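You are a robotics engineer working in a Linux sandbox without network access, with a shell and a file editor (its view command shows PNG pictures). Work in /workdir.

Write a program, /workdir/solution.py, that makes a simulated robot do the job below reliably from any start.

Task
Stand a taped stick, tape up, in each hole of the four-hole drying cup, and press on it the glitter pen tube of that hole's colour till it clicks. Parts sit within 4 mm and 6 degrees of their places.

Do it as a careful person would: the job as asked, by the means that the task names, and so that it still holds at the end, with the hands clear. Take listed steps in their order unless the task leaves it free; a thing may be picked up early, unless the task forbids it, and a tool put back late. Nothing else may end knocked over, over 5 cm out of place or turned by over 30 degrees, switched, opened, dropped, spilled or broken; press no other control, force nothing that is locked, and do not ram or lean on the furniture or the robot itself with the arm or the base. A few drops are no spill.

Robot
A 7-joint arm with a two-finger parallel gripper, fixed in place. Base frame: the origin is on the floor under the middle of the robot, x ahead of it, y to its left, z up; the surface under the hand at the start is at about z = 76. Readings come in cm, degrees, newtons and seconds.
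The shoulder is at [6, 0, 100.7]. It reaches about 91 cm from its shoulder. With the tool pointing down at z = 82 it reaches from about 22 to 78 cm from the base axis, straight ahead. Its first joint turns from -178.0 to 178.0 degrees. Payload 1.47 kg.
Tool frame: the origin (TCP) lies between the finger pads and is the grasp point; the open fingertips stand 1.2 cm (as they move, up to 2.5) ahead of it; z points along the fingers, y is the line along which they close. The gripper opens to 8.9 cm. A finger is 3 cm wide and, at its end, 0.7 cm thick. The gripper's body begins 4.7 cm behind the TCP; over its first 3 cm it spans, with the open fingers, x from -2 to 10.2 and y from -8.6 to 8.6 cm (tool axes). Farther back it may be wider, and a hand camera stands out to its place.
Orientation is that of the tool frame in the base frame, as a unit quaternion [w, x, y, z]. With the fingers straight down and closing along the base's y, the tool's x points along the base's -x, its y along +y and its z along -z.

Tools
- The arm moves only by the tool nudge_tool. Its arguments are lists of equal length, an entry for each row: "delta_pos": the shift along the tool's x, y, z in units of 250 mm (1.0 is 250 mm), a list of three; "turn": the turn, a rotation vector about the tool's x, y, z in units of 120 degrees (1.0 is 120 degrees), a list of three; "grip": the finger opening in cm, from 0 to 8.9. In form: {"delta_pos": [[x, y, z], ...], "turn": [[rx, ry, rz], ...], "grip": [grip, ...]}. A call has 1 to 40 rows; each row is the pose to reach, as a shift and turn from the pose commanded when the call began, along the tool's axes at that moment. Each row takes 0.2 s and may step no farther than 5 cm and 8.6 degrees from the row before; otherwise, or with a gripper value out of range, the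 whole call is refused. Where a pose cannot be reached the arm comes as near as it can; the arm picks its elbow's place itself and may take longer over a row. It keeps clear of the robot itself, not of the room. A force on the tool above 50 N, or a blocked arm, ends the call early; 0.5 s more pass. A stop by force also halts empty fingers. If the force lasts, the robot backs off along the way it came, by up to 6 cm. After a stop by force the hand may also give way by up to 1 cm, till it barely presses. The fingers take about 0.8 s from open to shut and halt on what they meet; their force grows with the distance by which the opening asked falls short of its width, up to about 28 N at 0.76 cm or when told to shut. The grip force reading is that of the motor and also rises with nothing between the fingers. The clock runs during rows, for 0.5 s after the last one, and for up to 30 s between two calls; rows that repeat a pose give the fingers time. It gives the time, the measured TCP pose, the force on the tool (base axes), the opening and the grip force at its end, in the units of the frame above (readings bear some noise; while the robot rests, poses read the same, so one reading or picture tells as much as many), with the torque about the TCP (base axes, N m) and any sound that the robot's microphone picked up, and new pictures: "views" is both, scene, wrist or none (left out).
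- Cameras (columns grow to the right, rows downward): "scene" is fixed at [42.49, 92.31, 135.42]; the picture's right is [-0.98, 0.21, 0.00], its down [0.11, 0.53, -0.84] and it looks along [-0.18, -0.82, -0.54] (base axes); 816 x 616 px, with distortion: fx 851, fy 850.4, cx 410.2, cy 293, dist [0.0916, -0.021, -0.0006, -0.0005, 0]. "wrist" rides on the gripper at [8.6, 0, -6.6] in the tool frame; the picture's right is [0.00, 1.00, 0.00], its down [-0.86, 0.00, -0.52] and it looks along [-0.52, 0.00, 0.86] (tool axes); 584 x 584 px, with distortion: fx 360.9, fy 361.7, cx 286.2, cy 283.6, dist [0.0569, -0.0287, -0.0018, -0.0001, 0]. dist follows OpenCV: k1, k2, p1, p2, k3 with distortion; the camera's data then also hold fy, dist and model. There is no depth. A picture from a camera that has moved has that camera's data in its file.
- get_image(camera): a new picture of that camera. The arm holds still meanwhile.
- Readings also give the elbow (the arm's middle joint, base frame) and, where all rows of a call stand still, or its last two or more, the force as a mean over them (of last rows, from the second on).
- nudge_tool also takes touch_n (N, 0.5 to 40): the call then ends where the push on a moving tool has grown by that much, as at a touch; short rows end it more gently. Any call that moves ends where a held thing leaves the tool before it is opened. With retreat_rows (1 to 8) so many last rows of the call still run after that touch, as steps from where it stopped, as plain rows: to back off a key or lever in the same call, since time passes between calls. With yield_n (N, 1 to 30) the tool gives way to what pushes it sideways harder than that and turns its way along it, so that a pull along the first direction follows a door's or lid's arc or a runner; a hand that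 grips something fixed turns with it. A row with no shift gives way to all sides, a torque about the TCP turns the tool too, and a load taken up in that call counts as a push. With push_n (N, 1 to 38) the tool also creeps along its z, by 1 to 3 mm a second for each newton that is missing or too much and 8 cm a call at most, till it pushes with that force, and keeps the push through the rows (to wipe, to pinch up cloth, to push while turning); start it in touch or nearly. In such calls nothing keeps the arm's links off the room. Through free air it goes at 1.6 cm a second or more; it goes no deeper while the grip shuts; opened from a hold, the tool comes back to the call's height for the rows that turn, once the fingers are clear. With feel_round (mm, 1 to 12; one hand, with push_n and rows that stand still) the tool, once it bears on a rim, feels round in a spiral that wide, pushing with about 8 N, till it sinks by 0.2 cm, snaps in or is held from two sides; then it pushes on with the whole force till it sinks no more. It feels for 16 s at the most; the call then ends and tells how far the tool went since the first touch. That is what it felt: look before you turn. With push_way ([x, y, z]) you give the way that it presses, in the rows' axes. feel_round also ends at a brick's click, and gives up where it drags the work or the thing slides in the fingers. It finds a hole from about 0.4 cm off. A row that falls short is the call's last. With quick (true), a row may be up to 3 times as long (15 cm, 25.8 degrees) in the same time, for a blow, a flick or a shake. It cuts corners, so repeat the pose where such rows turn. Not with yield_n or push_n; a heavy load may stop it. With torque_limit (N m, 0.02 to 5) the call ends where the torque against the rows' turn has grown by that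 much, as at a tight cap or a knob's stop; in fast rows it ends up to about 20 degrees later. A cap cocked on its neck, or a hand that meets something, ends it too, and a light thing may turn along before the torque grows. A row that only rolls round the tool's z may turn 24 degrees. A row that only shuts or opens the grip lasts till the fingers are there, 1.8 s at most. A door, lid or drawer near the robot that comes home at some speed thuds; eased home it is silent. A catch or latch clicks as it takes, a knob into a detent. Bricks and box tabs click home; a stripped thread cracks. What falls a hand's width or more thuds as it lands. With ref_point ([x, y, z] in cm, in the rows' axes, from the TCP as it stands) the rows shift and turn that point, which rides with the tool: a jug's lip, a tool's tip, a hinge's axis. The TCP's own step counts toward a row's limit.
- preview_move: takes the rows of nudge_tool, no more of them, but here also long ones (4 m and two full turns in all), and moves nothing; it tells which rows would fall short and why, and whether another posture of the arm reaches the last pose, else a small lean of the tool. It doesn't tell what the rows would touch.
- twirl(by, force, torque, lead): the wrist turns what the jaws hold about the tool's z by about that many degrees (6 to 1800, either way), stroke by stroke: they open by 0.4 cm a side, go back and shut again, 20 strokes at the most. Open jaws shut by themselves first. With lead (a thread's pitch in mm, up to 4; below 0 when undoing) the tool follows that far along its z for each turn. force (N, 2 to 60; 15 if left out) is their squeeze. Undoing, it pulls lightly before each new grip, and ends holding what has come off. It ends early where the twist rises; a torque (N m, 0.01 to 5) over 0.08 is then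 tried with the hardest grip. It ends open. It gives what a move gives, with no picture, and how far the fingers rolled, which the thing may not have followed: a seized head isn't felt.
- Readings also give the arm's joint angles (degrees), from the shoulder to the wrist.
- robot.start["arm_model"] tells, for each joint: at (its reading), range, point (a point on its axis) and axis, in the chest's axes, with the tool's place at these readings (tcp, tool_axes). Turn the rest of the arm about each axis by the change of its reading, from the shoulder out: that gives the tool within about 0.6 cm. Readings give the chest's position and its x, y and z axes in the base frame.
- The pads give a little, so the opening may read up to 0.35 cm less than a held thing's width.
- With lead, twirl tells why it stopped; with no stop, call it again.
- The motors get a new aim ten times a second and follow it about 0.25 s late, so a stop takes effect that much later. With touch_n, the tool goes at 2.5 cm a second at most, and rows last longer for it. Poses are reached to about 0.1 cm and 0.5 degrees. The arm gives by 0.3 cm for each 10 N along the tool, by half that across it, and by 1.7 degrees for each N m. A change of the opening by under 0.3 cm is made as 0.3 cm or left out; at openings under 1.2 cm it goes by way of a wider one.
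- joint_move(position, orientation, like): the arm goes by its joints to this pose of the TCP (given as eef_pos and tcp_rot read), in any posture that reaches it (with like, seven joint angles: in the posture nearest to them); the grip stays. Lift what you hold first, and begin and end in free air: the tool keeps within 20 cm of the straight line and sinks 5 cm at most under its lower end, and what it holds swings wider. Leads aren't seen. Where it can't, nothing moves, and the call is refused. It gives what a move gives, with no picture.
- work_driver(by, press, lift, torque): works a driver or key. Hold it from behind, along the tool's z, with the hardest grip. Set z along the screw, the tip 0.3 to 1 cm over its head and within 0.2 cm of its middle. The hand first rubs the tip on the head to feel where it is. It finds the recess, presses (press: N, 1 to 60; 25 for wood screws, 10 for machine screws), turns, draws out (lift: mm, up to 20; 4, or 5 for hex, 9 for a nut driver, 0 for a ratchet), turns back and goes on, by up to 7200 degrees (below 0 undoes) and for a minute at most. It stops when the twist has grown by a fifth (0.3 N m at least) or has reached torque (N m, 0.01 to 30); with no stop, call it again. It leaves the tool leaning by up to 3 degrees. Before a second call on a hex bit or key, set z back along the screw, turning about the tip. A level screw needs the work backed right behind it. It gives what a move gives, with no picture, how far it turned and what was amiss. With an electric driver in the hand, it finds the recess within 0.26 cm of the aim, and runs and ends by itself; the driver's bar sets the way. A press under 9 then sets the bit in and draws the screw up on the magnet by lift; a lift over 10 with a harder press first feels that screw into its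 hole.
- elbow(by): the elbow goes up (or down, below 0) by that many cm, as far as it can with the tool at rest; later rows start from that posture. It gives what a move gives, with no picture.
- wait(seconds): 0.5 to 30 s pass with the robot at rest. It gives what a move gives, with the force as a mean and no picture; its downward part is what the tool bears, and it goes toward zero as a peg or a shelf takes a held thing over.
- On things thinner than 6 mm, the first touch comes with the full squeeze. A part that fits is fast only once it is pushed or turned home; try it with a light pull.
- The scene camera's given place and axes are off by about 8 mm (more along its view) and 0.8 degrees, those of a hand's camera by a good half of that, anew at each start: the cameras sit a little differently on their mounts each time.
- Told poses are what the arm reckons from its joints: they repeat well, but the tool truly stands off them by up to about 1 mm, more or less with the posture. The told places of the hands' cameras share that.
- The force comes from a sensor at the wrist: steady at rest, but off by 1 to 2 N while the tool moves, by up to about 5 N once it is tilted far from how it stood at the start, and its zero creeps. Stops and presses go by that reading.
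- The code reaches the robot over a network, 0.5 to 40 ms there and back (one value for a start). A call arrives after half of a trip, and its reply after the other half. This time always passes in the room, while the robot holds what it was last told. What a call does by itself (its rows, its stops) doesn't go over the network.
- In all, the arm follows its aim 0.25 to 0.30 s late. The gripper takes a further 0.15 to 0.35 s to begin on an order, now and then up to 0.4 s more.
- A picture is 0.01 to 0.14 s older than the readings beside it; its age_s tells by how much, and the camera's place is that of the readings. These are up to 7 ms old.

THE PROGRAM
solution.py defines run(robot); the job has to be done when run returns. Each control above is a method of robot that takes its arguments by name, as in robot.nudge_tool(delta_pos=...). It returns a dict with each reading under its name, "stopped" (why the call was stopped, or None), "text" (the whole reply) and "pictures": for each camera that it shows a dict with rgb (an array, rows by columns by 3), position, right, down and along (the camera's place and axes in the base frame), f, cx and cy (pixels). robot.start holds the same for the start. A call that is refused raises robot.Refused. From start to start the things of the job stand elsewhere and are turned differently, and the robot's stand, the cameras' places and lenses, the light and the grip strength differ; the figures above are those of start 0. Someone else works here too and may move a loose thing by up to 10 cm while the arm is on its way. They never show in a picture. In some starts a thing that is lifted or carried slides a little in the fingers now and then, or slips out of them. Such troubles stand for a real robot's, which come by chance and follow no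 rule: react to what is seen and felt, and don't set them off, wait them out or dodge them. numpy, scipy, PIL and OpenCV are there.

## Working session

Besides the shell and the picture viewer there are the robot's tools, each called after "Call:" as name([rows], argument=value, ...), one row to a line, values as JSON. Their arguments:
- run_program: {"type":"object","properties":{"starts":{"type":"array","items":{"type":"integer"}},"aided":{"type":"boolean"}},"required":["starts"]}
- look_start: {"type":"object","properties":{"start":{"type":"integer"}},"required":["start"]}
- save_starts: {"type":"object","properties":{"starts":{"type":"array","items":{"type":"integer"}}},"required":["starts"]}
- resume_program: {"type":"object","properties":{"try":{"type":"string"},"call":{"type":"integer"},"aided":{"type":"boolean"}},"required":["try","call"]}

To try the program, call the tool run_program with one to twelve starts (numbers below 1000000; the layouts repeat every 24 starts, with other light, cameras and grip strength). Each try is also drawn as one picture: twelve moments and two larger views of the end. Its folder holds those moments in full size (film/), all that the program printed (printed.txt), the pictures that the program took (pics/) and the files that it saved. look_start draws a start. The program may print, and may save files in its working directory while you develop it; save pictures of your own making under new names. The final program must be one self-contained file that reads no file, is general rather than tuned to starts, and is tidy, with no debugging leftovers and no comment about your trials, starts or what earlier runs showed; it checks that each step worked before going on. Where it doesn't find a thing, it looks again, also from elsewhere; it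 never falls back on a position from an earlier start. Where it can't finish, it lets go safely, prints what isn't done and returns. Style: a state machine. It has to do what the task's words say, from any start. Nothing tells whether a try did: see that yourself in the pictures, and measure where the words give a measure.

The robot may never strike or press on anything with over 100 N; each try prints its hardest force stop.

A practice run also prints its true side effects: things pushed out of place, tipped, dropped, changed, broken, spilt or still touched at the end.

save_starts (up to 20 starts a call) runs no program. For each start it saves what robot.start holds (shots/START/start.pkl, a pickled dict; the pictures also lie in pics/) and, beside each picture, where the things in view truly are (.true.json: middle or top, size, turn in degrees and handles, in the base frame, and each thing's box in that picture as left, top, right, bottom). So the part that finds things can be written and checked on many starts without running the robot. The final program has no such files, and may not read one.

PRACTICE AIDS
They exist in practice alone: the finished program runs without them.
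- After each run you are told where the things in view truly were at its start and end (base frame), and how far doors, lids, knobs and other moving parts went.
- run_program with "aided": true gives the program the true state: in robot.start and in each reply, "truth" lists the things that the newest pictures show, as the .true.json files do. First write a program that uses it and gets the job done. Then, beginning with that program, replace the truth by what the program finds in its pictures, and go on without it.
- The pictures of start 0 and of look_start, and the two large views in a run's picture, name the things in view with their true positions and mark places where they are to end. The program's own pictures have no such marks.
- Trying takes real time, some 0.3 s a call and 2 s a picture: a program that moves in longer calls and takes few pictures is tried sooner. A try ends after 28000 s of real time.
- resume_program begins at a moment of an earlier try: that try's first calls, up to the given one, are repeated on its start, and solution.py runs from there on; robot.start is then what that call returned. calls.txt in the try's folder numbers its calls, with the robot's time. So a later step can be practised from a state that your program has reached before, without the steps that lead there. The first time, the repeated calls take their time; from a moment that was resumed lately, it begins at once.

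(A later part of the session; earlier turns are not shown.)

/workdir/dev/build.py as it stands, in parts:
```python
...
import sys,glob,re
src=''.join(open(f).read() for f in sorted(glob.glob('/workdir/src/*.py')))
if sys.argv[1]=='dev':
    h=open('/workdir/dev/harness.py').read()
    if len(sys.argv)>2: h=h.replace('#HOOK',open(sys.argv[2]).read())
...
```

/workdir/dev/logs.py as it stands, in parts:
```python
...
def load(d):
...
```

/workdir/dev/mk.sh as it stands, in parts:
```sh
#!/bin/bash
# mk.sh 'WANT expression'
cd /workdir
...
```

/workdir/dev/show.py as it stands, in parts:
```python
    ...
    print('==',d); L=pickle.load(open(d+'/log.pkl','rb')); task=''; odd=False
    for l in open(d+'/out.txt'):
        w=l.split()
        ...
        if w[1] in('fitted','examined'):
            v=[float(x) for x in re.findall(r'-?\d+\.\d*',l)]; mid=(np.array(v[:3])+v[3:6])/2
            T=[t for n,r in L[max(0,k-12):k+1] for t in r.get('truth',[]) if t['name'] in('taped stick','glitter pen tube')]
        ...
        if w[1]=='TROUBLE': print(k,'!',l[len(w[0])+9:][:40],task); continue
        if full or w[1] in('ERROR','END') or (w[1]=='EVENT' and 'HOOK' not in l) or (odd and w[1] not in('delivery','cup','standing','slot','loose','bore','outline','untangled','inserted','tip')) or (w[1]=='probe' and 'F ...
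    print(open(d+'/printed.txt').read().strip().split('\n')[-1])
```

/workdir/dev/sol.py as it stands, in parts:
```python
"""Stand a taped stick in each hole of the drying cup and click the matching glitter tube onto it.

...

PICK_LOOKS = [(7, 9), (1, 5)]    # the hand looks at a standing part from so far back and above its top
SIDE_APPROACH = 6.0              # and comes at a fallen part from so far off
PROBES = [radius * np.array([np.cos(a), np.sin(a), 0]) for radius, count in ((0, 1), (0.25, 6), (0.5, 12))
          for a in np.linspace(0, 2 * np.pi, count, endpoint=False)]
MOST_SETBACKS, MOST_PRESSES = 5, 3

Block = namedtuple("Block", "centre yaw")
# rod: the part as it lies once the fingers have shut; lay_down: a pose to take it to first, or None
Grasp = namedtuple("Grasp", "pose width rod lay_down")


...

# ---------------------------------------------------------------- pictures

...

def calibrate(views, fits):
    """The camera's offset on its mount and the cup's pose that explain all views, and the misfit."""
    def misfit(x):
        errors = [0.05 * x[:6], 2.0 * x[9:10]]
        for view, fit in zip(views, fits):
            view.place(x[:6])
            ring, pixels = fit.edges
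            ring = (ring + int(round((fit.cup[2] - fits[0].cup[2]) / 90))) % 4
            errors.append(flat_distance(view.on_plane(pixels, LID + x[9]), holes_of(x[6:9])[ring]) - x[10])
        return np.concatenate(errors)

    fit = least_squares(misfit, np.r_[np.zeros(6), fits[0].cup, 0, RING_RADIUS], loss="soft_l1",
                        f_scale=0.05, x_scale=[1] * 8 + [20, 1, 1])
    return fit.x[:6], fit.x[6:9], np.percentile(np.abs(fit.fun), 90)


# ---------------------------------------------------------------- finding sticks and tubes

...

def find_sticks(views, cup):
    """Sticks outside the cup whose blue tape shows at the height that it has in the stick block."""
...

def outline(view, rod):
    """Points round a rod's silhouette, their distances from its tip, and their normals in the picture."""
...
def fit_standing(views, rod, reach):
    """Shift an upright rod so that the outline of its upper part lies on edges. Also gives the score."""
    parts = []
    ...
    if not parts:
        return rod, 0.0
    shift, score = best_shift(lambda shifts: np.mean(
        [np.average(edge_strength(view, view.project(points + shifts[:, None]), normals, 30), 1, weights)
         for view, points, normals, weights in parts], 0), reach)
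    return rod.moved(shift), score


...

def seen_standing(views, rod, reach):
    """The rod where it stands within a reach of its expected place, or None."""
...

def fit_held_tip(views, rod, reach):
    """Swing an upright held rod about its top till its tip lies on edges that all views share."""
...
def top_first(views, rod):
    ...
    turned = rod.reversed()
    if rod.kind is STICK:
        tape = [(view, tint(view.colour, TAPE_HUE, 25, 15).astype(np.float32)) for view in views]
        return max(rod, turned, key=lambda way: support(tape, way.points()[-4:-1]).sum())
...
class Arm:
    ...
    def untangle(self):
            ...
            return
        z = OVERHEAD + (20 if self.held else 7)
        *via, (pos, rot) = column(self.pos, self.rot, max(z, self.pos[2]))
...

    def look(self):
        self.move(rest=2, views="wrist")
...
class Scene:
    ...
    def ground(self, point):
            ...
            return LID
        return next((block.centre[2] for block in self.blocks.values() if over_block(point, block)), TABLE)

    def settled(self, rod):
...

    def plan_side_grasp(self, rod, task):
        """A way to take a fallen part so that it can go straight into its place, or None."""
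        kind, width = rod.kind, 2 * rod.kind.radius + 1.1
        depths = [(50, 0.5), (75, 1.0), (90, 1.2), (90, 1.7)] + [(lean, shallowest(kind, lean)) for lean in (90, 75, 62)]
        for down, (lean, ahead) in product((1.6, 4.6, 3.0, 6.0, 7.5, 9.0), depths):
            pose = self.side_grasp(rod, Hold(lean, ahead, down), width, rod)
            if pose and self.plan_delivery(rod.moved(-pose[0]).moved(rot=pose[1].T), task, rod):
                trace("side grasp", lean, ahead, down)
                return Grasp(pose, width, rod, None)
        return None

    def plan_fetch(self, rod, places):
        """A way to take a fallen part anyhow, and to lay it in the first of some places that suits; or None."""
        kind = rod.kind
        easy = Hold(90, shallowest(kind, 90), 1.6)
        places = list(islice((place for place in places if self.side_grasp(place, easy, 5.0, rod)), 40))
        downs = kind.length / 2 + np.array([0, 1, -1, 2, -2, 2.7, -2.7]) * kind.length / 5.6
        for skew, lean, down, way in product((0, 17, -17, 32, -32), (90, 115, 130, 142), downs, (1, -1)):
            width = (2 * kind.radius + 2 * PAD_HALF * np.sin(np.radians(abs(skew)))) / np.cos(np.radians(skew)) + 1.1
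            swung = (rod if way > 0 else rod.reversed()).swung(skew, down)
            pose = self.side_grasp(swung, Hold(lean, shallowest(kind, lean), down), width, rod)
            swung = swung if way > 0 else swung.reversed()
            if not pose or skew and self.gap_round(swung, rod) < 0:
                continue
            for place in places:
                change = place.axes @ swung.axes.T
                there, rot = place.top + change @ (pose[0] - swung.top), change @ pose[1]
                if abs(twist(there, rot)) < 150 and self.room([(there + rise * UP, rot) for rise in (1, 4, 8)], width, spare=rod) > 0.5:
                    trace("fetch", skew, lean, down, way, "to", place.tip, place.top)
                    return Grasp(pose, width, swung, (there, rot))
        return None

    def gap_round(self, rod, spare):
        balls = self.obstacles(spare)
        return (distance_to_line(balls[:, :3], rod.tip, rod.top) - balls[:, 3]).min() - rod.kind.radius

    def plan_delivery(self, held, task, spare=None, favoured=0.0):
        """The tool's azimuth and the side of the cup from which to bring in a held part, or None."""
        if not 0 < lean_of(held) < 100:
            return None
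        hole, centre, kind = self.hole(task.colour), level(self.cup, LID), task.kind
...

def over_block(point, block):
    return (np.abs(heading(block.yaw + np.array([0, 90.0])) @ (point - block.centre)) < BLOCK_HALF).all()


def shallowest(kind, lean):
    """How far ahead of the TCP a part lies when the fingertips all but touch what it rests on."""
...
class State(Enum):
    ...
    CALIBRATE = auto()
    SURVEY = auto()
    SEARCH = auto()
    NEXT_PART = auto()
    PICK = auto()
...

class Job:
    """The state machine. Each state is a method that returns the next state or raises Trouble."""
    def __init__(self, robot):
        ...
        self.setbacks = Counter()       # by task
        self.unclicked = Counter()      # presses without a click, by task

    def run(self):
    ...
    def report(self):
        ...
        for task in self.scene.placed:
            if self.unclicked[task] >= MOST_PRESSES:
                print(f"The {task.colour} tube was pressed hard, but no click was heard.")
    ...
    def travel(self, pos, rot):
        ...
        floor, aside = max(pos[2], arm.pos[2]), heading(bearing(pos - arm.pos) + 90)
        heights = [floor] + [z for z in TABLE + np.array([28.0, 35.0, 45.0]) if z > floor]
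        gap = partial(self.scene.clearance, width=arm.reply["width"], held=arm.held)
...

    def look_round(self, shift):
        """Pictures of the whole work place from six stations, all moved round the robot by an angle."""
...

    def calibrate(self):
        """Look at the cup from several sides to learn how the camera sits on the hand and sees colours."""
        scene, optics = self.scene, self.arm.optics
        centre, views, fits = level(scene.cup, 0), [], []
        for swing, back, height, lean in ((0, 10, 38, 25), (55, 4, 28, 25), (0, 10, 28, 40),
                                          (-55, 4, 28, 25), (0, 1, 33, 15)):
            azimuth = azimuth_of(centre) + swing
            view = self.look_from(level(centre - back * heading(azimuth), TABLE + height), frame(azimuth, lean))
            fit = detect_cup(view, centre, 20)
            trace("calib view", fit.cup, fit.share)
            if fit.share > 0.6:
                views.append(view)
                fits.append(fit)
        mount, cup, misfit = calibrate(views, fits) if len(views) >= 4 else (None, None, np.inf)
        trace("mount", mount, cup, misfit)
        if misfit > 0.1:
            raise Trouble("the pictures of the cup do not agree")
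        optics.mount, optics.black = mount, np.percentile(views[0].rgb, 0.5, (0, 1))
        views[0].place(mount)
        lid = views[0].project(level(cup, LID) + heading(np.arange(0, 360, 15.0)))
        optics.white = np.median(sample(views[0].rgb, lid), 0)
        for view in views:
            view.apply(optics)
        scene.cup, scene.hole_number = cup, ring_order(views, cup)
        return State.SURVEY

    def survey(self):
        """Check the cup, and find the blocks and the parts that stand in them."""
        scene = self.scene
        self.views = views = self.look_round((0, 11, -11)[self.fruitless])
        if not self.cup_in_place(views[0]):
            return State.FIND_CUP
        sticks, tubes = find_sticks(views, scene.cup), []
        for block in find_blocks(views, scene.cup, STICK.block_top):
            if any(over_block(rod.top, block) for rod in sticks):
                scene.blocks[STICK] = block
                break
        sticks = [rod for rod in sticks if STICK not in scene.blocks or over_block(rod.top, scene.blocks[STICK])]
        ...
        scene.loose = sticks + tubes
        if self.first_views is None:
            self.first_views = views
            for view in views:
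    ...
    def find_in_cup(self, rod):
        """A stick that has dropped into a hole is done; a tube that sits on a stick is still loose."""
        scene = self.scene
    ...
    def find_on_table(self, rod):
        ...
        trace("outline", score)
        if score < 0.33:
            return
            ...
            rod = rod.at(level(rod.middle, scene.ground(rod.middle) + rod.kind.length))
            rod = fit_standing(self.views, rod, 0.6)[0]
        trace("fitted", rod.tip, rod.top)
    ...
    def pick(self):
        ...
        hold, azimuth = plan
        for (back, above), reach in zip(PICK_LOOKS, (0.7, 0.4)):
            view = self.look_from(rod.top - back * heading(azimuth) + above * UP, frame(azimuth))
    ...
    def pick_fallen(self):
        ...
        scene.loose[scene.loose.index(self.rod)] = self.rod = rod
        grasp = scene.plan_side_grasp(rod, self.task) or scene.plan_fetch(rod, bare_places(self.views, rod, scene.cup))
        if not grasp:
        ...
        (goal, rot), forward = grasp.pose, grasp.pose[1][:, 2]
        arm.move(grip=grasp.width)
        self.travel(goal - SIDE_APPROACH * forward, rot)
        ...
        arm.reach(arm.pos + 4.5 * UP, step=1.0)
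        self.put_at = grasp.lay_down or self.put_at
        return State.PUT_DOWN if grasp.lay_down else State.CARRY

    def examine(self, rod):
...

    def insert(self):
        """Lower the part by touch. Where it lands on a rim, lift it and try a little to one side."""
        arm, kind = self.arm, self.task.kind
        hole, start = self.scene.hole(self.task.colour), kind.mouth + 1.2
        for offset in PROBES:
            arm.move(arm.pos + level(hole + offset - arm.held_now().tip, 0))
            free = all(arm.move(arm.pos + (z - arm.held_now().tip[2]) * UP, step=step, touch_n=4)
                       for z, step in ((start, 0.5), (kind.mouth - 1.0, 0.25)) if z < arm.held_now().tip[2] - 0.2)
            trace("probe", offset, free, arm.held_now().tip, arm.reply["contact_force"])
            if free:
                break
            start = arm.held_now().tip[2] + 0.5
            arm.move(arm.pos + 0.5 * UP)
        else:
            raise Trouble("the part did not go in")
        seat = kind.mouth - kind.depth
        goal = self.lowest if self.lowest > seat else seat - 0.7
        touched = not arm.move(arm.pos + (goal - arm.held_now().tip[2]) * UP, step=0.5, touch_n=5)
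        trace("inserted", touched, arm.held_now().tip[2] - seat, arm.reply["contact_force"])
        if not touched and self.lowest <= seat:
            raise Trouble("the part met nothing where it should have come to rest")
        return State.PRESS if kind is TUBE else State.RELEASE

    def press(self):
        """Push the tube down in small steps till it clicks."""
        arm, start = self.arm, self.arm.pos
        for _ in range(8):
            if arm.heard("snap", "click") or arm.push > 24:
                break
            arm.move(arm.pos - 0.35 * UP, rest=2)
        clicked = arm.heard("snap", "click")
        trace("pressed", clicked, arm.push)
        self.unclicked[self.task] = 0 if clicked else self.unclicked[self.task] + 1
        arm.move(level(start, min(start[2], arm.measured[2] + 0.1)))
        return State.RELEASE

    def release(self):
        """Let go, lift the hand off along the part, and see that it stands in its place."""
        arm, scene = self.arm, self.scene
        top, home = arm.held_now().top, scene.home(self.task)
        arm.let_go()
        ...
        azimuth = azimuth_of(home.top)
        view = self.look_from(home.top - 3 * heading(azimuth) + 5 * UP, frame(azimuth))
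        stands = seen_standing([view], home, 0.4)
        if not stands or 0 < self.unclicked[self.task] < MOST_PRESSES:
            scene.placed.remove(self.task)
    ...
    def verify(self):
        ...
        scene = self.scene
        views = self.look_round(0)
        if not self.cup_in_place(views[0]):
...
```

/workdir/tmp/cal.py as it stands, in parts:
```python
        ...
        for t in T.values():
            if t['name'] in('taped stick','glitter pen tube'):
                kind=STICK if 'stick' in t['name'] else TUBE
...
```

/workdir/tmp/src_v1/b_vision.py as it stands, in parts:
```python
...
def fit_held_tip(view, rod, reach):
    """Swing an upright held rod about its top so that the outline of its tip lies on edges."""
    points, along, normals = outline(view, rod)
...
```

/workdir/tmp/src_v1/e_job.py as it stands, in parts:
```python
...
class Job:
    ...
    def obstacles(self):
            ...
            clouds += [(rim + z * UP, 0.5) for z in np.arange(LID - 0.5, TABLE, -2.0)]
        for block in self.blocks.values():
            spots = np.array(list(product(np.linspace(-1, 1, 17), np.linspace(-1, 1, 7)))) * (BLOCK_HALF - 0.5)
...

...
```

```bash
cd /workdir && cat > dev/ed.py <<'E'
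def sub(p,pairs):
    s=open(p).read()
    for a,b in pairs:
        assert s.count(a)==1,(p,a,s.count(a))
        s=s.replace(a,b)
    open(p,'w').write(s)
def between(p,a,b):
    s=open(p).read(); i=s.index(a); return s[i:s.index(b,i)]
A,B,C,D,J=['/workdir/src/'+n for n in('a_base.py','b_vision.py','c_arm.py','d_scene.py','e_job.py')]
E
python - <<'E'
import sys; sys.path.insert(0,'/workdir/dev')
from ed import *
sub(B,[
(between(B,"def calibrate(views, fits):","# ---------------------------------------------------------------- finding sticks"),'''def calibrate(views, fits):
    """The camera's offset on its mount and the cup's pose that explain all views, and the worst misfit."""
    def misfits(x):
        for view, fit in zip(views, fits):
            view.place(x[:6])
            ring, pixels = fit.edges
            ring = (ring + int(round((fit.cup[2] - fits[0].cup[2]) / 90))) % 4
            yield flat_distance(view.on_plane(pixels, LID + x[9]), holes_of(x[6:9])[ring]) - x[10]

    x = least_squares(lambda x: np.concatenate([0.3 * x[:6], 2.0 * x[9:10], *misfits(x)]),
                      np.r_[np.zeros(6), fits[0].cup, 0, RING_RADIUS],
                      loss="soft_l1", f_scale=0.05, x_scale=[1] * 8 + [20, 1, 1]).x
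    return x[:6], x[6:9], max(np.median(np.abs(errors)) for errors in misfits(x))


'''),
(between(B,"def find_sticks(","def outline("),''),
(between(B,"def seen_standing(","def fit_held_tip("),'''def stands_out(views, rod):
    """0 to 1: how clearly the top of a rod shows, in most views, as a stripe of its own colour."""
    spine = rod.top - np.linspace(0.4, 5.0 if rod.kind is TUBE else TAPE_LENGTH - 0.3, 20)[:, None] * rod.axis
    scores = []
    for view in views:
        pixels, seen = view.locate(spine)
        edge = view.project(spine + rod.kind.radius * unit(np.cross(rod.axis, rod.top - view.pos))) - pixels
        inside = np.mean([sample(view.colour, pixels + share * edge) for share in (-0.5, 0, 0.5)], 0)
        jump = np.min([np.linalg.norm(inside - sample(view.colour, pixels + side * (edge + 2 * unit(edge))), axis=-1)
                       for side in (1, -1)], 0)
        if seen.sum() >= 8:
            scores.append((jump / (jump + 8) * tint(inside, rod.hue, 25, 8))[seen].mean())
    return np.median(scores) if scores else 0.0


def seen_standing(views, rod, reach):
    """The rod where it stands within a reach of its expected place, or None."""
    rod = fit_standing(views, rod, reach)
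    trace("standing", rod.top, stands_out(views, rod), hue_of(views, rod), rod.hue)
    return rod if stands_out(views, rod) > (0.35 if len(views) == 1 else 0.55) else None


def find_stock(views, kind, centre):
    """The block that holds the most parts of a kind, and those parts; the block is None if none shows."""
    stocks = [(None, [])]
    for block in find_blocks(views, centre, kind.block_top):
        rods = [fit_standing(views, Rod(kind, level(block.centre + slot * heading(block.yaw), kind.stock_top)), 0.6)
                for slot in SLOTS]
        rods = [Rod(kind, rod.top, hue=hue_of(views, rod)) for rod in rods]
        rods = [rod for rod in rods if (abs(wrap(rod.hue - TAPE_HUE)) < 22) == (kind is STICK)]
        trace("slots", kind.name, block.centre, np.array([stands_out(views, rod) for rod in rods]))
        stocks.append((block, [rod for rod in rods if stands_out(views, rod) > 0.55]))
    return max(stocks, key=lambda stock: len(stock[1]))


def name_colours(tubes, hues):
    """Give the tubes their colours; hues holds the colours to look for and the hue to expect of each."""
    gaps = np.abs(wrap(np.array(list(hues.values()))[:, None] - [tube.hue for tube in tubes]))
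    return [Rod(TUBE, tubes[k].top, UP, list(hues)[i], tubes[k].hue)
            for i, k in zip(*linear_sum_assignment(gaps ** 2)) if gaps[i, k] < 28]


'''),
('''edges. Also gives the score."""''','''edges."""'''),
('''        return rod, 0.0
    shift, score = best_shift(lambda shifts: np.mean(''','''        return rod
    shift, _ = best_shift(lambda shifts: np.mean('''),
("    return rod.moved(shift), score\n","    return rod.moved(shift)\n"),
])
sub(J,[
("    SURVEY = auto()\n","    SURVEY = auto()\n    TAKE_STOCK = auto()\n"),
("            rod = fit_standing(self.views, rod, 0.6)[0]","            rod = fit_standing(self.views, rod, 0.6)"),
(between(J,"    def calibrate(self):","        if self.first_views is None:\n            self.first_views = views"),'''    def calibrate(self):
        """Look at the cup from many sides to learn how the camera sits on the hand and sees colours."""
        scene, optics = self.scene, self.arm.optics
        centre, views = level(scene.cup, 0), []
        for swing, back, height, lean in ((0, 10, 38, 25), (55, 4, 28, 25), (0, 10, 28, 40),
                                          (-55, 4, 28, 25), (0, 1, 33, 15)):
            azimuth = azimuth_of(centre) + swing
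            views.append(self.look_from(level(centre - back * heading(azimuth), TABLE + height), frame(azimuth, lean)))
        self.views = self.look_round()
        found = [(view, detect_cup(view, centre, 20)) for view in views + self.views]
        found = [(view, fit) for view, fit in found if fit.share > 0.6]
        mount, cup, misfit = calibrate(*zip(*found)) if len(found) >= 8 else (None, None, np.inf)
        trace("mount", mount, cup, misfit, len(found))
        if misfit > 0.2:
            raise Trouble("the pictures of the cup do not agree")
        first = found[0][0]
        optics.mount, optics.black = mount, np.percentile(first.rgb, 0.5, (0, 1))
        lid = first.project(level(cup, LID) + heading(np.arange(0, 360, 15.0)))
        optics.white = np.median(sample(first.rgb, lid), 0)
        for view in views + self.views:
            view.apply(optics)
        scene.cup, scene.hole_number = cup, ring_order([view for view, _ in found], cup)
        return State.TAKE_STOCK

    def survey(self):
        self.views = self.look_round((0, 11, -11)[self.fruitless])
        return State.TAKE_STOCK if self.cup_in_place(self.views[0]) else State.FIND_CUP

    def take_stock(self):
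        """Find the blocks and the parts that stand in them."""
        scene, views = self.scene, self.views
        (stick_block, sticks), (tube_block, tubes) = (find_stock(views, kind, scene.cup) for kind in (STICK, TUBE))
        scene.blocks.update({kind: block for kind, block in ((STICK, stick_block), (TUBE, tube_block)) if block})
        tubes = name_colours(tubes, {colour: hue for colour, hue in scene.hues.items() if (TUBE, colour) not in scene.placed})
        scene.hues.update({rod.colour: rod.hue for rod in tubes})
        scene.loose = sticks + tubes
'''),
("    def look_round(self, shift):","    def look_round(self, shift=0):"),
("self.look_round(0)","self.look_round()"),
])
sub(D,[("def over_block(point, block):\n    return (np.abs(heading(block.yaw + np.array([0, 90.0])) @ (point - block.centre)) < BLOCK_HALF).all()\n\n\n",""),
('''        return next((block.centre[2] for block in self.blocks.values() if over_block(point, block)), TABLE)
''','''        for block in self.blocks.values():
            if (np.abs(heading(block.yaw + np.array([0, 90.0])) @ (point - block.centre)) < BLOCK_HALF).all():
                return block.centre[2]
        return TABLE
''')])
E
python dev/build.py none
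cat > dev/rec.py <<'E'
import sys,re,glob; sys.path.insert(0,'/workdir/dev')
import sol; from sol import *
from logs import load,sheet
np.set_printoptions(precision=2,suppress=True,linewidth=200)
nums=lambda l:[float(x) for x in re.findall(r'-?\d+\.\d*',l)]
class Rec:
    def __init__(s,d):
        s.d=d; s.L=L=load(d); s.lines=[l.split() for l in open(d+'/out.txt') if l[:1].isdigit()]
        s.surveys=[int(l[0]) for l in s.lines if l[1]=='loose']
        m=nums(' '.join([l for l in s.lines if l[1]=='mount'][0][2:])); s.optics=o=Optics()
        V=s.views(s.surveys[0],11); F=[detect_cup(v,m[6:8],20) for v in V]
        o.mount,s.cup,s.misfit=calibrate(*zip(*[(v,f) for v,f in zip(V,F) if f.share>.6])); v=V[0]
        o.black=np.percentile(v.rgb,.5,(0,1)); o.white=np.median(sample(v.rgb,v.project(level(s.cup,LID)+heading(np.arange(0,360,15.)))),0)
    def pics(s,k,n): return [j for j in range(k+1) if 'wrist' in s.L[j][1]['pictures']][-n:]
    def views(s,k,n=6): return [View(s.L[j][1],'wrist',s.optics) for j in s.pics(k,n)]
    def truth(s,k,name,n=6):
        T=[]
        for j in s.pics(k,n)[::-1]:
            for t in s.L[j][1]['truth']:
                if t['name']==name and not any(np.linalg.norm(np.subtract(t['centre'],u['centre']))<.5 for u in T): T.append(t)
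        return T
E
cat > tmp/stock.py <<'E'
import sys; sys.path.insert(0,'/workdir/dev')
from rec import *
tr=[]; sol.trace=lambda *a: tr.append(a)
S={('stick',1):[],('stick',0):[],('tube',1):[],('tube',0):[]}; one=[]
for d in sorted(glob.glob('runs/01[2-5]_*'))[int(sys.argv[1])::2]:
    R=Rec(d); seen=set(); print(d[5:],'%.3f'%R.misfit,end='; ')
    for k in R.surveys:
        TT={STICK:R.truth(k,'taped stick'),TUBE:R.truth(k,'glitter pen tube')}; key=tuple(sorted(tuple(np.round(t['centre'])) for t in TT[STICK]+TT[TUBE]))
        if key in seen: continue
        seen.add(key); V=R.views(k)
        for kind,name in((STICK,'taped stick'),(TUBE,'glitter pen tube')):
            T0=R.truth(R.surveys[0],name); want=[t for t in TT[kind] if any(np.linalg.norm(np.subtract(t['centre'],u['centre']))<.4 for u in T0)]
            tr.clear(); b,rods=find_stock(V,kind,R.cup)
            e=[min([flat_distance(r.top,np.array(t['centre'])) for t in want]+[9]) for r in rods]
            allsc=sorted(np.concatenate([a[3] for a in tr]+[[0]]),reverse=True)
            S[kind.name,1]+=allsc[:len(want)]; S[kind.name,0]+=allsc[len(want):]
            if len(rods)!=len(want) or max(e+[0])>.3: print('\n',d,k,kind.name,len(rods),len(want),np.array(e),tr)
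print()
for k,v in S.items(): print(k,len(v),np.sort(v)[:6] if k[1] else np.sort(v)[-6:])
E
(python tmp/stock.py 0 > tmp/o0.txt 2>&1 & python tmp/stock.py 1 > tmp/o1.txt 2>&1; wait); cut -c1-420 tmp/o0.txt tmp/o1.txt
```

```text
012_start50 0.018; 013_start2 0.015; 013_start5 0.015; 014_start10 0.013; 
 runs/014_start10 56 stick 4 3 [4.28 0.1  0.07 0.2 ] [('slots', 'stick', array([54.6 , 26.13, 79.6 ]), array([], dtype=float64)), ('slots', 'stick', array([39.3 , 52.53, 79.6 ]), array([0.9 , 0.89, 0.89, 0.89], dtype=float32))]
014_start8 0.021; 015_start11 0.015; 
 runs/015_start11 170 tube 4 3 [0.13 0.09 0.12 3.84] [('slots', 'tube', array([58.62, 27.31, 77.8 ]), array([0.82, 0.75, 0.79, 0.78], dtype=float32)), ('slots', 'tube', array([36.72, 52.51, 77.8 ]), array([0.08, 0.28, 0.3 , 0.27], dtype=float32))]
015_start13 0.019; 
('stick', 1) 37 [0.84 0.84 0.84 0.85 0.85 0.85]
('stick', 0) 36 [0.   0.   0.   0.   0.   0.89]
('tube', 1) 85 [0.72 0.74 0.74 0.74 0.74 0.74]
('tube', 0) 191 [0.45 0.48 0.49 0.49 0.51 0.75]
012_start53 0.017; 013_start3 0.016; 013_start6 0.024; 014_start7 0.012; 014_start9 0.017; 015_start12 0.010; 015_start14 0.034; 
('stick', 1) 42 [0.82 0.85 0.86 0.86 0.86 0.86]
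('stick', 0) 34 [0. 0. 0. 0. 0. 0.]
('tube', 1) 79 [0.68 0.69 0.7  0.7  0.7  0.7 ]
('tube', 0) 115 [0.47 0.48 0.48 0.52 0.53 0.53]
```

```bash
cd /workdir && sed -i 's/stands_out(views, rod) > 0.55\]/stands_out(views, rod) > 0.6]/' src/b_vision.py && python dev/build.py none && cat > tmp/one.py <<'E'
import sys; sys.path.insert(0,'/workdir/dev')
from rec import *
S={}
for d in sorted(glob.glob('runs/01[3-5]_*')):
    R=Rec(d); state=''
    for l in R.lines:
        if l[1]=='STATE': state=l[2]
        if l[1]!='standing': continue
        k=int(l[0]); v=nums(' '.join(l[2:])); top=np.array(v[:3]); hue=v[5]
        kind=STICK if abs(hue+140)<1 else TUBE
        n=1 if state in('PICK','RELEASE') else 6
        V=R.views(k,n); rod=fit_standing(V,Rod(kind,top,hue=hue),.3)
        T=R.truth(k,'taped stick' if kind is STICK else 'glitter pen tube',n)
        true=any(np.linalg.norm(rod.middle-t['centre'])<.6 for t in T)
        S.setdefault((kind.name,state,true),[]).append((round(float(stands_out(V,rod)),2),d[5:],k))
for k,v in sorted(S.items()): v=sorted(v,reverse=not k[2]); print(k,len(v),[x[0] for x in v[:7]],v[0][1:])
E
python tmp/one.py
```

```text
('stick', 'PICK', True) 96 [0.88, 0.89, 0.89, 0.9, 0.9, 0.9, 0.9] ('014_start10', 63)
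('stick', 'RELEASE', True) 44 [0.56, 0.67, 0.73, 0.73, 0.73, 0.74, 0.75] ('015_start14', 142)
('stick', 'SEARCH', False) 32 [0.0, 0.0, 0.0, 0.0, 0.0, 0.0, 0.0] ('014_start8', 256)
('stick', 'VERIFY', True) 10 [0.85, 0.85, 0.86, 0.87, 0.88, 0.88, 0.89] ('014_start8', 869)
('tube', 'PICK', False) 27 [0.67, 0.49, 0.47, 0.46, 0.46, 0.41, 0.41] ('015_start12', 483)
('tube', 'PICK', True) 96 [0.55, 0.59, 0.6, 0.6, 0.61, 0.61, 0.63] ('015_start14', 312)
('tube', 'RELEASE', True) 27 [0.37, 0.66, 0.7, 0.71, 0.72, 0.74, 0.79] ('013_start3', 258)
('tube', 'SEARCH', False) 312 [0.44, 0.44, 0.44, 0.44, 0.44, 0.43, 0.43] ('014_start8', 797)
('tube', 'VERIFY', True) 26 [0.57, 0.58, 0.66, 0.72, 0.75, 0.8, 0.8] ('013_start6', 272)
```

```bash
cd /workdir && cat > tmp/fal.py <<'E'
import sys; sys.path.insert(0,'/workdir/dev')
from rec import *
def so(V,rod):
    return np.mean([stands_out(V,rod.moved(-d*rod.axis)) for d in (0,4.5,9)]) if rod.kind is TUBE else stands_out(V,top_first(V,rod))
for d in sorted(glob.glob('runs/01[45]_*'))[int(sys.argv[1])::2]:
    R=Rec(d); seen=set(); B=R.views(R.surveys[0]); k0=R.surveys[0]
    st=find_stock(B,STICK,R.cup)[1]; tu=name_colours(find_stock(B,TUBE,R.cup)[1],RING_HUES)
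    for v in B: v.allow_for(st+tu,R.cup)
    for k in R.surveys[1:]:
        TT={STICK:R.truth(k,'taped stick'),TUBE:R.truth(k,'glitter pen tube')}; key=tuple(sorted(tuple(np.round(t['centre'])) for t in TT[STICK]+TT[TUBE]))
        if key in seen: continue
        seen.add(key); V=R.views(k)
        known=[]; 
        for kind in TT:
            for t in TT[kind]:
                c=np.array(t['centre'])
                if t['tilt']<3 and (flat_distance(c,R.cup)<4 or any(np.linalg.norm(c-r.middle)<.5 for r in st+tu)): known.append(Rod(kind,c+kind.length/2*UP))
        for v in V: v.allow_for(known,R.cup)
        todo=[r for r in tu if not any(np.linalg.norm(r.middle-q.middle)<.5 for q in known)]
        if sum(q.kind is STICK for q in known)<4: todo.append(st[0])
        for rod in todo:
            f,s=find_fallen(B,V,rod,R.cup)
            if s<.4: continue
            g,o=fit_rod(V,f,1.0); e=min(np.linalg.norm(g.middle-t['centre']) for t in TT[rod.kind])
            print(int(e<1.5),rod.colour,'%.2f %.2f %.2f %.2f'%(s,o,so(V,g),e),d[5:],k,'%.0f'%np.degrees(np.arccos(g.axis[2])))
E
(timeout 570 python tmp/fal.py 0 > tmp/o0.txt 2>&1 & timeout 570 python tmp/fal.py 1 > tmp/o1.txt 2>&1; wait); cat tmp/o0.txt tmp/o1.txt > tmp/o.txt; grep -c ^1 tmp/o.txt; grep -c ^0 tmp/o.txt; for c in 3 4 5; do grep ^1 tmp/o.txt | sort -k$c,${c}n | head -4; echo; grep ^0 tmp/o.txt | sort -k$c,${c}nr | head -4; echo; done; grep -v "^[01]" tmp/o.txt | head
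```

```text
56
20
1 teal 0.68 0.34 0.48 0.12 015_start14 170 1
1 teal 0.69 0.36 0.52 0.14 015_start14 334 1
1 None 0.75 0.76 0.88 0.19 014_start8 58 90
1 red 0.81 0.54 0.73 0.20 014_start8 323 0

0 red 0.93 0.50 0.69 3.03 014_start8 548 2
0 yellow 0.90 0.50 0.66 1.79 014_start7 625 1
0 teal 0.81 0.39 0.54 1.89 015_start13 477 0
0 yellow 0.75 0.36 0.50 11.86 015_start13 477 3

1 teal 0.68 0.34 0.48 0.12 015_start14 170 1
1 teal 0.69 0.36 0.52 0.14 015_start14 334 1
1 red 0.89 0.42 0.49 0.32 014_start7 551 1
1 red 0.81 0.54 0.73 0.20 014_start8 323 0

0 red 0.93 0.50 0.69 3.03 014_start8 548 2
0 yellow 0.90 0.50 0.66 1.79 014_start7 625 1
0 yellow 0.54 0.45 0.52 5.94 015_start12 297 92
0 yellow 0.68 0.41 0.67 5.11 015_start12 372 27

1 teal 0.68 0.34 0.48 0.12 015_start14 170 1
1 red 0.89 0.42 0.49 0.32 014_start7 551 1
1 teal 0.69 0.36 0.52 0.14 015_start14 334 1
1 orange 1.00 0.58 0.72 0.13 015_start11 170 1

0 red 0.93 0.50 0.69 3.03 014_start8 548 2
0 yellow 0.68 0.41 0.67 5.11 015_start12 372 27
0 yellow 0.90 0.50 0.66 1.79 014_start7 625 1
0 teal 0.81 0.39 0.54 1.89 015_start13 477 0
```

```bash
cd /workdir && python - <<'E'
import sys; sys.path.insert(0,'/workdir/dev')
from ed import *
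sub(A,[(between(A,"PROBES = [","MOST_SETBACKS"),''),
("MOST_SETBACKS, MOST_PRESSES = 5, 3","AIM_ERROR, CATCH = 0.3, 0.2      # how far off the aim may be; how near it must be for a part to slip in\nMOST_SETBACKS, MOST_PRESSES, MOST_PROBES = 5, 3, 16"),
("PICK_LOOKS = [(7, 9), (1, 5)]","PICK_LOOKS = [(7, 9), (1, 5)]"),
('''# rod: the part as it lies once the fingers have shut; lay_down: a pose to take it to first, or None
Grasp = namedtuple("Grasp", "pose width rod lay_down")
''','''Grasp = namedtuple("Grasp", "pos rot width rod")    # rod: the part as it lies once the fingers have shut
''')])
sub(B,[("(0.35 if len(views) == 1 else 0.55)","(0.3 if len(views) == 1 else 0.5)")])
sub(C,[(between(C,"        z = OVERHEAD + (20 if","    def look(self)"),'''        z = max(self.pos[2], OVERHEAD + (20 if self.held else 7))
        pos, rot = level(SHOULDER + 42 * heading(azimuth), z), frame(azimuth)
        self.move(pos, rot, via=column(self.pos, self.rot, z)[1:])
        if self.pos[2] > z - 4:
            trace("untangle", joints)
            self.reply = self.robot.joint_move(
                position=pos.tolist(), orientation=np.roll(Rotation.from_matrix(rot).as_quat(), 1).tolist(),
                like=[float(azimuth), *USUAL_JOINTS])
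            self.settle([(pos, rot)])
            trace("untangled", self.reply["joint angles"], self.reply["eef_pos"], self.reply["stopped"])

''')])
sub(D,[(between(D,"    def plan_side_grasp(","    def gap_round("),'''    def plan_side_grasp(self, rod, task):
        """A way to take a fallen part so that it can go straight into its place, or None."""
        width = 2 * rod.kind.radius + 1.1
        depths = ((50, 0.5), (75, 1.0), (90, 1.2), (90, 1.7), (90, shallowest(rod.kind, 90)))
        for down, (lean, ahead) in product((1.6, 4.6, 3.0, 6.0, 7.5, 9.0), depths):
            pose = self.side_grasp(rod, Hold(lean, ahead, down), width, rod)
            if pose and self.plan_delivery(rod.moved(-pose[0]).moved(rot=pose[1].T), task, rod):
                trace("side grasp", lean, ahead, down)
                return Grasp(*pose, width, rod)
        return None

    def plan_fetch(self, rod, places):
        """A way to take a fallen part anyhow, so as to lay it in one of some places; or None.

        Where the hand cannot stand square to the part, the closing fingers turn it by a skew.
        """
        kind = rod.kind
        downs = kind.length / 2 + np.array([0, 1, -1, 2, -2, 2.7, -2.7]) * kind.length / 5.6
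        for skew, lean, down, way in product((0, 17, -17, 32, -32), (90, 115, 130, 142), downs, (1, -1)):
            width = (2 * kind.radius + 2 * PAD_HALF * np.sin(np.radians(abs(skew)))) / np.cos(np.radians(skew)) + 1.1
            swung = (rod if way > 0 else rod.reversed()).swung(skew, down)
            pose = self.side_grasp(swung, Hold(lean, shallowest(kind, lean), down), width, rod)
            if pose and (skew == 0 or self.gap_round(swung, rod) > 0):
                grasp = Grasp(*pose, width, swung if way > 0 else swung.reversed())
                if self.plan_lay_down(grasp, places, rod):
                    trace("fetch", skew, lean, down, way)
                    return grasp
        return None

    def plan_lay_down(self, grasp, places, spare):
        """The tool's pose that lays a grasped part in the first of some places that suits, or None."""
        for place in places:
            change = place.axes @ grasp.rod.axes.T
            pos, rot = place.top + change @ (grasp.pos - grasp.rod.top), change @ grasp.rot
            poses = [(pos + rise * UP, rot) for rise in (1, 4, 8)]
            if abs(twist(pos, rot)) < 150 and self.room(poses, grasp.width, spare=spare) > 0.5:
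                return pos, rot
        return None

    def handy_places(self, places, spare):
        """The first few of some places for a lying part from which it is easy to take."""
        easy = Hold(90, shallowest(spare.kind, 90), 1.6)
        return list(islice((place for place in places if self.side_grasp(place, easy, 5.0, spare)), 40))

'''),
])
sub(J,[
("        self.unclicked = Counter()      # presses without a click, by task\n","        self.presses = Counter()        # by task\n        self.clicked = set()\n"),
("            if self.unclicked[task] >= MOST_PRESSES:","            if task.kind is TUBE and task not in self.clicked:"),
("[28.0, 35.0, 45.0]","[12.0, 20.0, 28.0, 35.0, 45.0]"),
("self.look_round((0, 11, -11)[self.fruitless])","self.look_round((0, 11, -11)[(self.fruitless + self.setbacks[self.task] // 2) % 3])"),
("        if score < 0.33:","        if score < 0.3:"),
('''        """A stick that has dropped into a hole is done; a tube that sits on a stick is still loose."""''','''        """A stick that has dropped into a hole is done; a tube that has dropped onto a stick is still loose."""'''),
("                if rod.kind is STICK:\n","                if rod.kind is STICK or task in self.clicked:\n"),
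("zip(PICK_LOOKS, (0.7, 0.4))","zip(PICK_LOOKS, (0.9, 0.4))"),
(between(J,"        grasp = scene.plan_side_grasp(rod, self.task) or","        arm.move(grip=grasp.width)"),'''        places = scene.handy_places(bare_places(self.views, rod, scene.cup), rod)
        direct = scene.plan_side_grasp(rod, self.task)
        grasp = direct or scene.plan_fetch(rod, places)
        if not grasp:
            return self.pass_over()
        goal, rot, forward = grasp.pos, grasp.rot, grasp.rot[:, 2]
'''),
('''        self.put_at = grasp.lay_down or self.put_at
        return State.PUT_DOWN if grasp.lay_down else State.CARRY
''','''        self.put_at = scene.plan_lay_down(grasp, places, rod) or self.put_at
        return State.CARRY if direct else State.PUT_DOWN
'''),
(between(J,"    def insert(self):","    def release(self):"),'''    def insert(self):
        """Lower the part by touch. Each try that fails narrows down where its place can be."""
        kind = self.task.kind
        errors = grid((0, 0), 1.2, 0.06, 0).reshape(-1, 3)
        belief = (1 + (errors ** 2).sum(1) / AIM_ERROR ** 2) ** -2
        distances = flat_distance(errors[:, None], errors)
        caught = np.clip(1.5 - distances / CATCH, 0, 1)
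        for _ in range(MOST_PROBES):
            k = (caught @ belief).argmax()
            outcome = self.probe(self.scene.hole(self.task.colour) + errors[k])
            trace("probe", errors[k], outcome, self.arm.reply["contact_force"])
            if outcome is Probe.HOME:
                return State.PRESS if kind is TUBE else State.RELEASE
            belief *= 1 - caught[k]
            if kind is TUBE:
                apart = np.clip((distances[k] - TUBE.radius - STICK.radius) / 0.3 + 0.7, 0.02, 0.98)
                belief *= apart if outcome is Probe.BESIDE else 1 - apart
        raise Trouble("the part did not go in")

    def probe(self, aim):
        """Lower the held part's tip at one spot, and lift it again unless it goes home."""
        arm, kind = self.arm, self.task.kind
        seat = kind.mouth - kind.depth

        def lower(z, step, force):
            drop = arm.held_now().tip[2] - z
            return drop < 0.2 or arm.move(arm.pos - drop * UP, step=step, touch_n=force)

        arm.move(arm.pos + level(aim - arm.held_now().tip, 0))
        if not (lower(kind.mouth + 1.2, 0.5, 4) and lower(kind.mouth - 1.0, 0.25, 4)):
            arm.move(arm.pos + 0.6 * UP)
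            return Probe.RIM
        free = lower(self.lowest if self.lowest > seat else seat - 0.7, 0.5, 5)
        trace("inserted", not free, arm.held_now().tip[2] - seat, arm.reply["contact_force"])
        if not free or self.lowest > seat:
            return Probe.HOME
        arm.move(arm.pos + (kind.mouth + 1.2 - arm.held_now().tip[2]) * UP, step=1.0)
        return Probe.BESIDE

    def press(self):
        """Push the tube down in small steps till it clicks."""
        arm, start = self.arm, self.arm.pos
        for _ in range(8):
            if arm.heard("snap", "click") or arm.push > 24:
                break
            arm.move(arm.pos - 0.35 * UP, rest=2)
        trace("pressed", arm.heard("snap", "click"), arm.push)
        if arm.heard("snap", "click"):
            self.clicked.add(self.task)
        elif arm.push < 7:
            raise Trouble("the tube met nothing firm")
        self.presses[self.task] += 1
        arm.move(level(start, min(start[2], arm.measured[2] + 0.1)))
        return State.RELEASE

'''),
("home.top - 3 * heading(azimuth) + 5 * UP","home.top + 5 * UP"),
("        if not stands or 0 < self.unclicked[self.task] < MOST_PRESSES:","        if not stands or self.task not in self.clicked and 0 < self.presses[self.task] < MOST_PRESSES:"),
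("class Job:",'''class Probe(Enum):
    HOME = auto()       # the part went in
    RIM = auto()        # it landed on an edge
    BESIDE = auto()     # it met nothing


class Job:'''),
])
s=open('dev/show.py').read().replace("'False' in l) or (w[1]=='pressed'","'HOME' not in l) or (w[1]=='pressed'"); open('dev/show.py','w').write(s)
E
dev/mk.sh 'j.task[0] is TUBE'; awk '$1>=170 && $1<=210' runs/015_start13/out.txt | grep "standing\|tip\|cup\|fitted" | cut -c1-130 | tail -9
```

```text
173 standing [64.66 23.62 91.8 ] 0.59 49.75 48.82 [1]
176 standing [64.61 23.79 91.8 ] 0.69 40.57 48.82 [1]
185 cup [-0.    0.05  0.04] 0.91 1.00
185 tip [ 0.06 -0.3   0.  ] 0.49 [284.09 333.53] True
188 cup [-0.14  0.02 -1.65] 0.34 0.62
```

Call:
run_program(starts=[14,9,12,15], aided=true)

```text
start 14: the program ran to its end; ended at 1021 s after 612 calls; force stops 0; side effects: none; picture: runs/016_start14/film.png
truly, at the start (base frame, cm): four-hole drying cup middle [55.9, 31.5, 81.6], turned 50.0 degrees; taped stick middle [36.1, 45.8, 84.8], turned -33.0 degrees; taped stick middle [39.6, 43.5, 84.8], turned -33.0 degrees; taped stick middle [43.1, 41.2, 84.8], turned -33.0 degrees; taped stick middle [46.6, 38.9, 84.8], turned -33.0 degrees; glitter pen tube middle [73.8, 15.2, 84.8], turned -70.0 degrees; glitter pen tube middle [70.9, 23.1, 84.8], turned -70.0 degrees; glitter pen tube middle [75.2, 11.2, 84.8], turned -70.0 degrees; glitter pen tube middle [72.3, 19.1, 84.8], turned -70.0 degrees; stick block middle [41.3, 42.3, 77.8], turned -33.0 degrees
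truly, at the end (base frame, cm): four-hole drying cup middle [55.9, 31.5, 81.6], turned 50.0 degrees; taped stick middle [53.1, 31.3, 86.5], turned -77.0 degrees; taped stick middle [55.7, 34.4, 86.4], turned -52.0 degrees; taped stick middle [56.2, 28.6, 86.4], turned -50.0 degrees; taped stick middle [58.8, 31.7, 86.4], turned -81.0 degrees; glitter pen tube middle [53.2, 31.4, 98.7], turned -98.0 degrees; glitter pen tube middle [55.7, 34.4, 98.7], turned 177.0 degrees; glitter pen tube middle [58.8, 31.7, 98.7], turned -130.0 degrees; glitter pen tube middle [56.2, 28.6, 98.7], turned -71.0 degrees; peg block middle [73.0, 17.1, 78.3], turned -70.0 degrees
truly, parts that move: scale tare button slides from 0 (shut) to 2 (open) mm: -0 at the start, -0 to -0 on the way, -0 at the end
CARRY: the part slipped out of the fingers
CARRY: the part slipped out of the fingers
CARRY: the part slipped out of the fingers
CARRY: the part slipped out of the fingers
PICK: the part is not where it was
PICK_FALLEN: the fallen part does not show from near by
PICK: the fingers did not close on the part
PICK: the part is not where it was
All four sticks stand in the cup, each with its tube on.

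start 9: the program ran to its end; ended at 883 s after 518 calls; force stops 0; side effects: none; picture: runs/016_start9/film.png
truly, at the start (base frame, cm): four-hole drying cup middle [50.5, 49.4, 81.6], turned -157.0 degrees; taped stick middle [27.5, 54.4, 84.8], turned -46.0 degrees; taped stick middle [30.5, 51.4, 84.8], turned -46.0 degrees; taped stick middle [33.4, 48.3, 84.8], turned -46.0 degrees; taped stick middle [36.3, 45.3, 84.8], turned -46.0 degrees; glitter pen tube middle [67.7, 29.9, 84.8], turned -24.0 degrees; glitter pen tube middle [60.0, 33.3, 84.8], turned -24.0 degrees; glitter pen tube middle [71.6, 28.2, 84.8], turned -24.0 degrees; glitter pen tube middle [63.9, 31.6, 84.8], turned -24.0 degrees; stick block middle [31.9, 49.8, 77.8], turned -46.0 degrees
truly, at the end (base frame, cm): four-hole drying cup middle [50.5, 49.4, 81.6], turned -157.0 degrees; taped stick middle [47.8, 50.5, 86.4], turned -78.0 degrees; taped stick middle [49.4, 46.7, 86.4], turned -63.0 degrees; taped stick middle [51.6, 52.1, 86.4], turned -70.0 degrees; taped stick middle [53.2, 48.3, 86.4], turned -56.0 degrees; glitter pen tube middle [53.2, 48.3, 98.7], turned -63.0 degrees; glitter pen tube middle [49.4, 46.7, 98.7], turned 136.0 degrees; glitter pen tube middle [51.6, 52.1, 98.7], turned 8.0 degrees; peg block middle [65.8, 30.7, 78.3], turned -24.0 degrees; tile coaster middle [71.4, 48.1, 76.4], turned -41.0 degrees
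truly, parts that move: scale tare button slides from 0 (shut) to 2 (open) mm: -0 at the start, -0 to -0 on the way, -0 at the end
CARRY: the part slipped out of the fingers
CARRY: the part slipped out of the fingers
CARRY: the part slipped out of the fingers
PICK_FALLEN: the fingers met something
CARRY: the part slipped out of the fingers
All four sticks stand in the cup, each with its tube on.

start 12: the program ran to its end; ended at 1499 s after 827 calls; force stops 0; side effects: dry tube orange on the floor; picture: runs/016_start12/film.png
truly, at the start (base frame, cm): four-hole drying cup middle [44.2, 45.5, 81.6], turned 144.0 degrees; taped stick middle [19.7, 59.5, 84.8], turned -33.0 degrees; taped stick middle [23.3, 57.3, 84.8], turned -33.0 degrees; taped stick middle [26.8, 55.0, 84.8], turned -33.0 degrees; taped stick middle [30.3, 52.7, 84.8], turned -33.0 degrees; glitter pen tube middle [45.9, 27.1, 84.8], turned -41.0 degrees; glitter pen tube middle [39.6, 32.6, 84.8], turned -41.0 degrees; glitter pen tube middle [49.1, 24.3, 84.8], turned -41.0 degrees; glitter pen tube middle [42.8, 29.8, 84.8], turned -41.0 degrees; stick block middle [25.0, 56.1, 77.8], turned -33.0 degrees
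truly, at the end (base frame, cm): four-hole drying cup middle [44.2, 45.5, 81.6], turned 144.0 degrees; taped stick middle [41.3, 45.0, 86.4], turned -57.0 degrees; taped stick middle [43.6, 48.4, 86.4], turned -54.0 degrees; taped stick middle [44.5, 42.6, 86.4], turned -54.0 degrees; taped stick middle [47.0, 46.0, 86.5], turned -39.0 degrees; glitter pen tube middle [54.1, 38.0, 76.6], turned -30.0 degrees; glitter pen tube middle [43.6, 48.4, 98.7], turned 61.0 degrees; glitter pen tube middle [46.8, 46.1, 98.7], turned -83.0 degrees; peg block middle [44.3, 28.4, 78.3], turned -41.0 degrees; tile coaster middle [64.3, 48.1, 76.4], turned -41.0 degrees
truly, parts that move: scale tare button slides from 0 (shut) to 2 (open) mm: -0 at the start, -0 to -0 on the way, -0 at the end
CARRY: the part slipped out of the fingers
CARRY: the part slipped out of the fingers
PICK: the part slipped out of the fingers
PICK_FALLEN: the fallen part does not show from near by
CARRY: the part slipped out of the fingers
PICK_FALLEN: the fallen part does not show from near by
PICK_FALLEN: the fallen part does not show from near by
CARRY: the part slipped out of the fingers
PICK_FALLEN: there is no clear way for the hand
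PICK_FALLEN: there is no clear way for the hand
PICK_FALLEN: the fallen part does not show from near by
PICK_FALLEN: the fallen part does not show from near by
PICK_FALLEN: the fallen part does not show from near by
PICK_FALLEN: there is no clear way for the hand
PICK_FALLEN: there is no clear way for the hand
Not done: tube of the orange hole, tube of the teal hole

start 15: the program ran to its end; ended at 810 s after 500 calls; force stops 0; side effects: dry tube yellow on the floor; picture: runs/016_start15/film.png
truly, at the start (base frame, cm): four-hole drying cup middle [52.5, 34.7, 81.6], turned 55.0 degrees; taped stick middle [33.2, 52.8, 84.8], turned -46.0 degrees; taped stick middle [36.2, 49.8, 84.8], turned -46.0 degrees; taped stick middle [39.1, 46.8, 84.8], turned -46.0 degrees; taped stick middle [42.0, 43.8, 84.8], turned -46.0 degrees; glitter pen tube middle [64.7, 21.2, 84.8], turned -14.0 degrees; glitter pen tube middle [56.6, 23.3, 84.8], turned -14.0 degrees; glitter pen tube middle [68.8, 20.1, 84.8], turned -14.0 degrees; glitter pen tube middle [60.6, 22.2, 84.8], turned -14.0 degrees; stick block middle [37.6, 48.3, 77.8], turned -46.0 degrees
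truly, at the end (base frame, cm): four-hole drying cup middle [52.5, 34.7, 81.6], turned 55.0 degrees; taped stick middle [51.9, 37.6, 86.4], turned -69.0 degrees; taped stick middle [49.6, 34.2, 86.4], turned -68.0 degrees; taped stick middle [55.3, 35.2, 86.4], turned -65.0 degrees; taped stick middle [52.9, 31.9, 86.4], turned -63.0 degrees; glitter pen tube middle [49.5, 34.2, 98.7], turned 41.0 degrees; glitter pen tube middle [51.9, 37.6, 98.7], turned 111.0 degrees; glitter pen tube middle [55.3, 35.2, 98.7], turned 29.0 degrees; glitter pen tube middle [16.5, -10.8, 0.6], turned -158.0 degrees; peg block middle [62.7, 21.8, 78.3], turned -14.0 degrees
truly, parts that move: scale tare button slides from 0 (shut) to 2 (open) mm: -0 at the start, -0 to -0 on the way, -0 at the end
CARRY: the part slipped out of the fingers
CARRY: the part slipped out of the fingers
CARRY: the part slipped out of the fingers
CARRY: the part slipped out of the fingers
PICK_FALLEN: the fallen part does not show from near by
PICK_FALLEN: the fallen part does not show from near by
PICK_FALLEN: the fallen part does not show from near by
Not done: tube of the yellow hole
```

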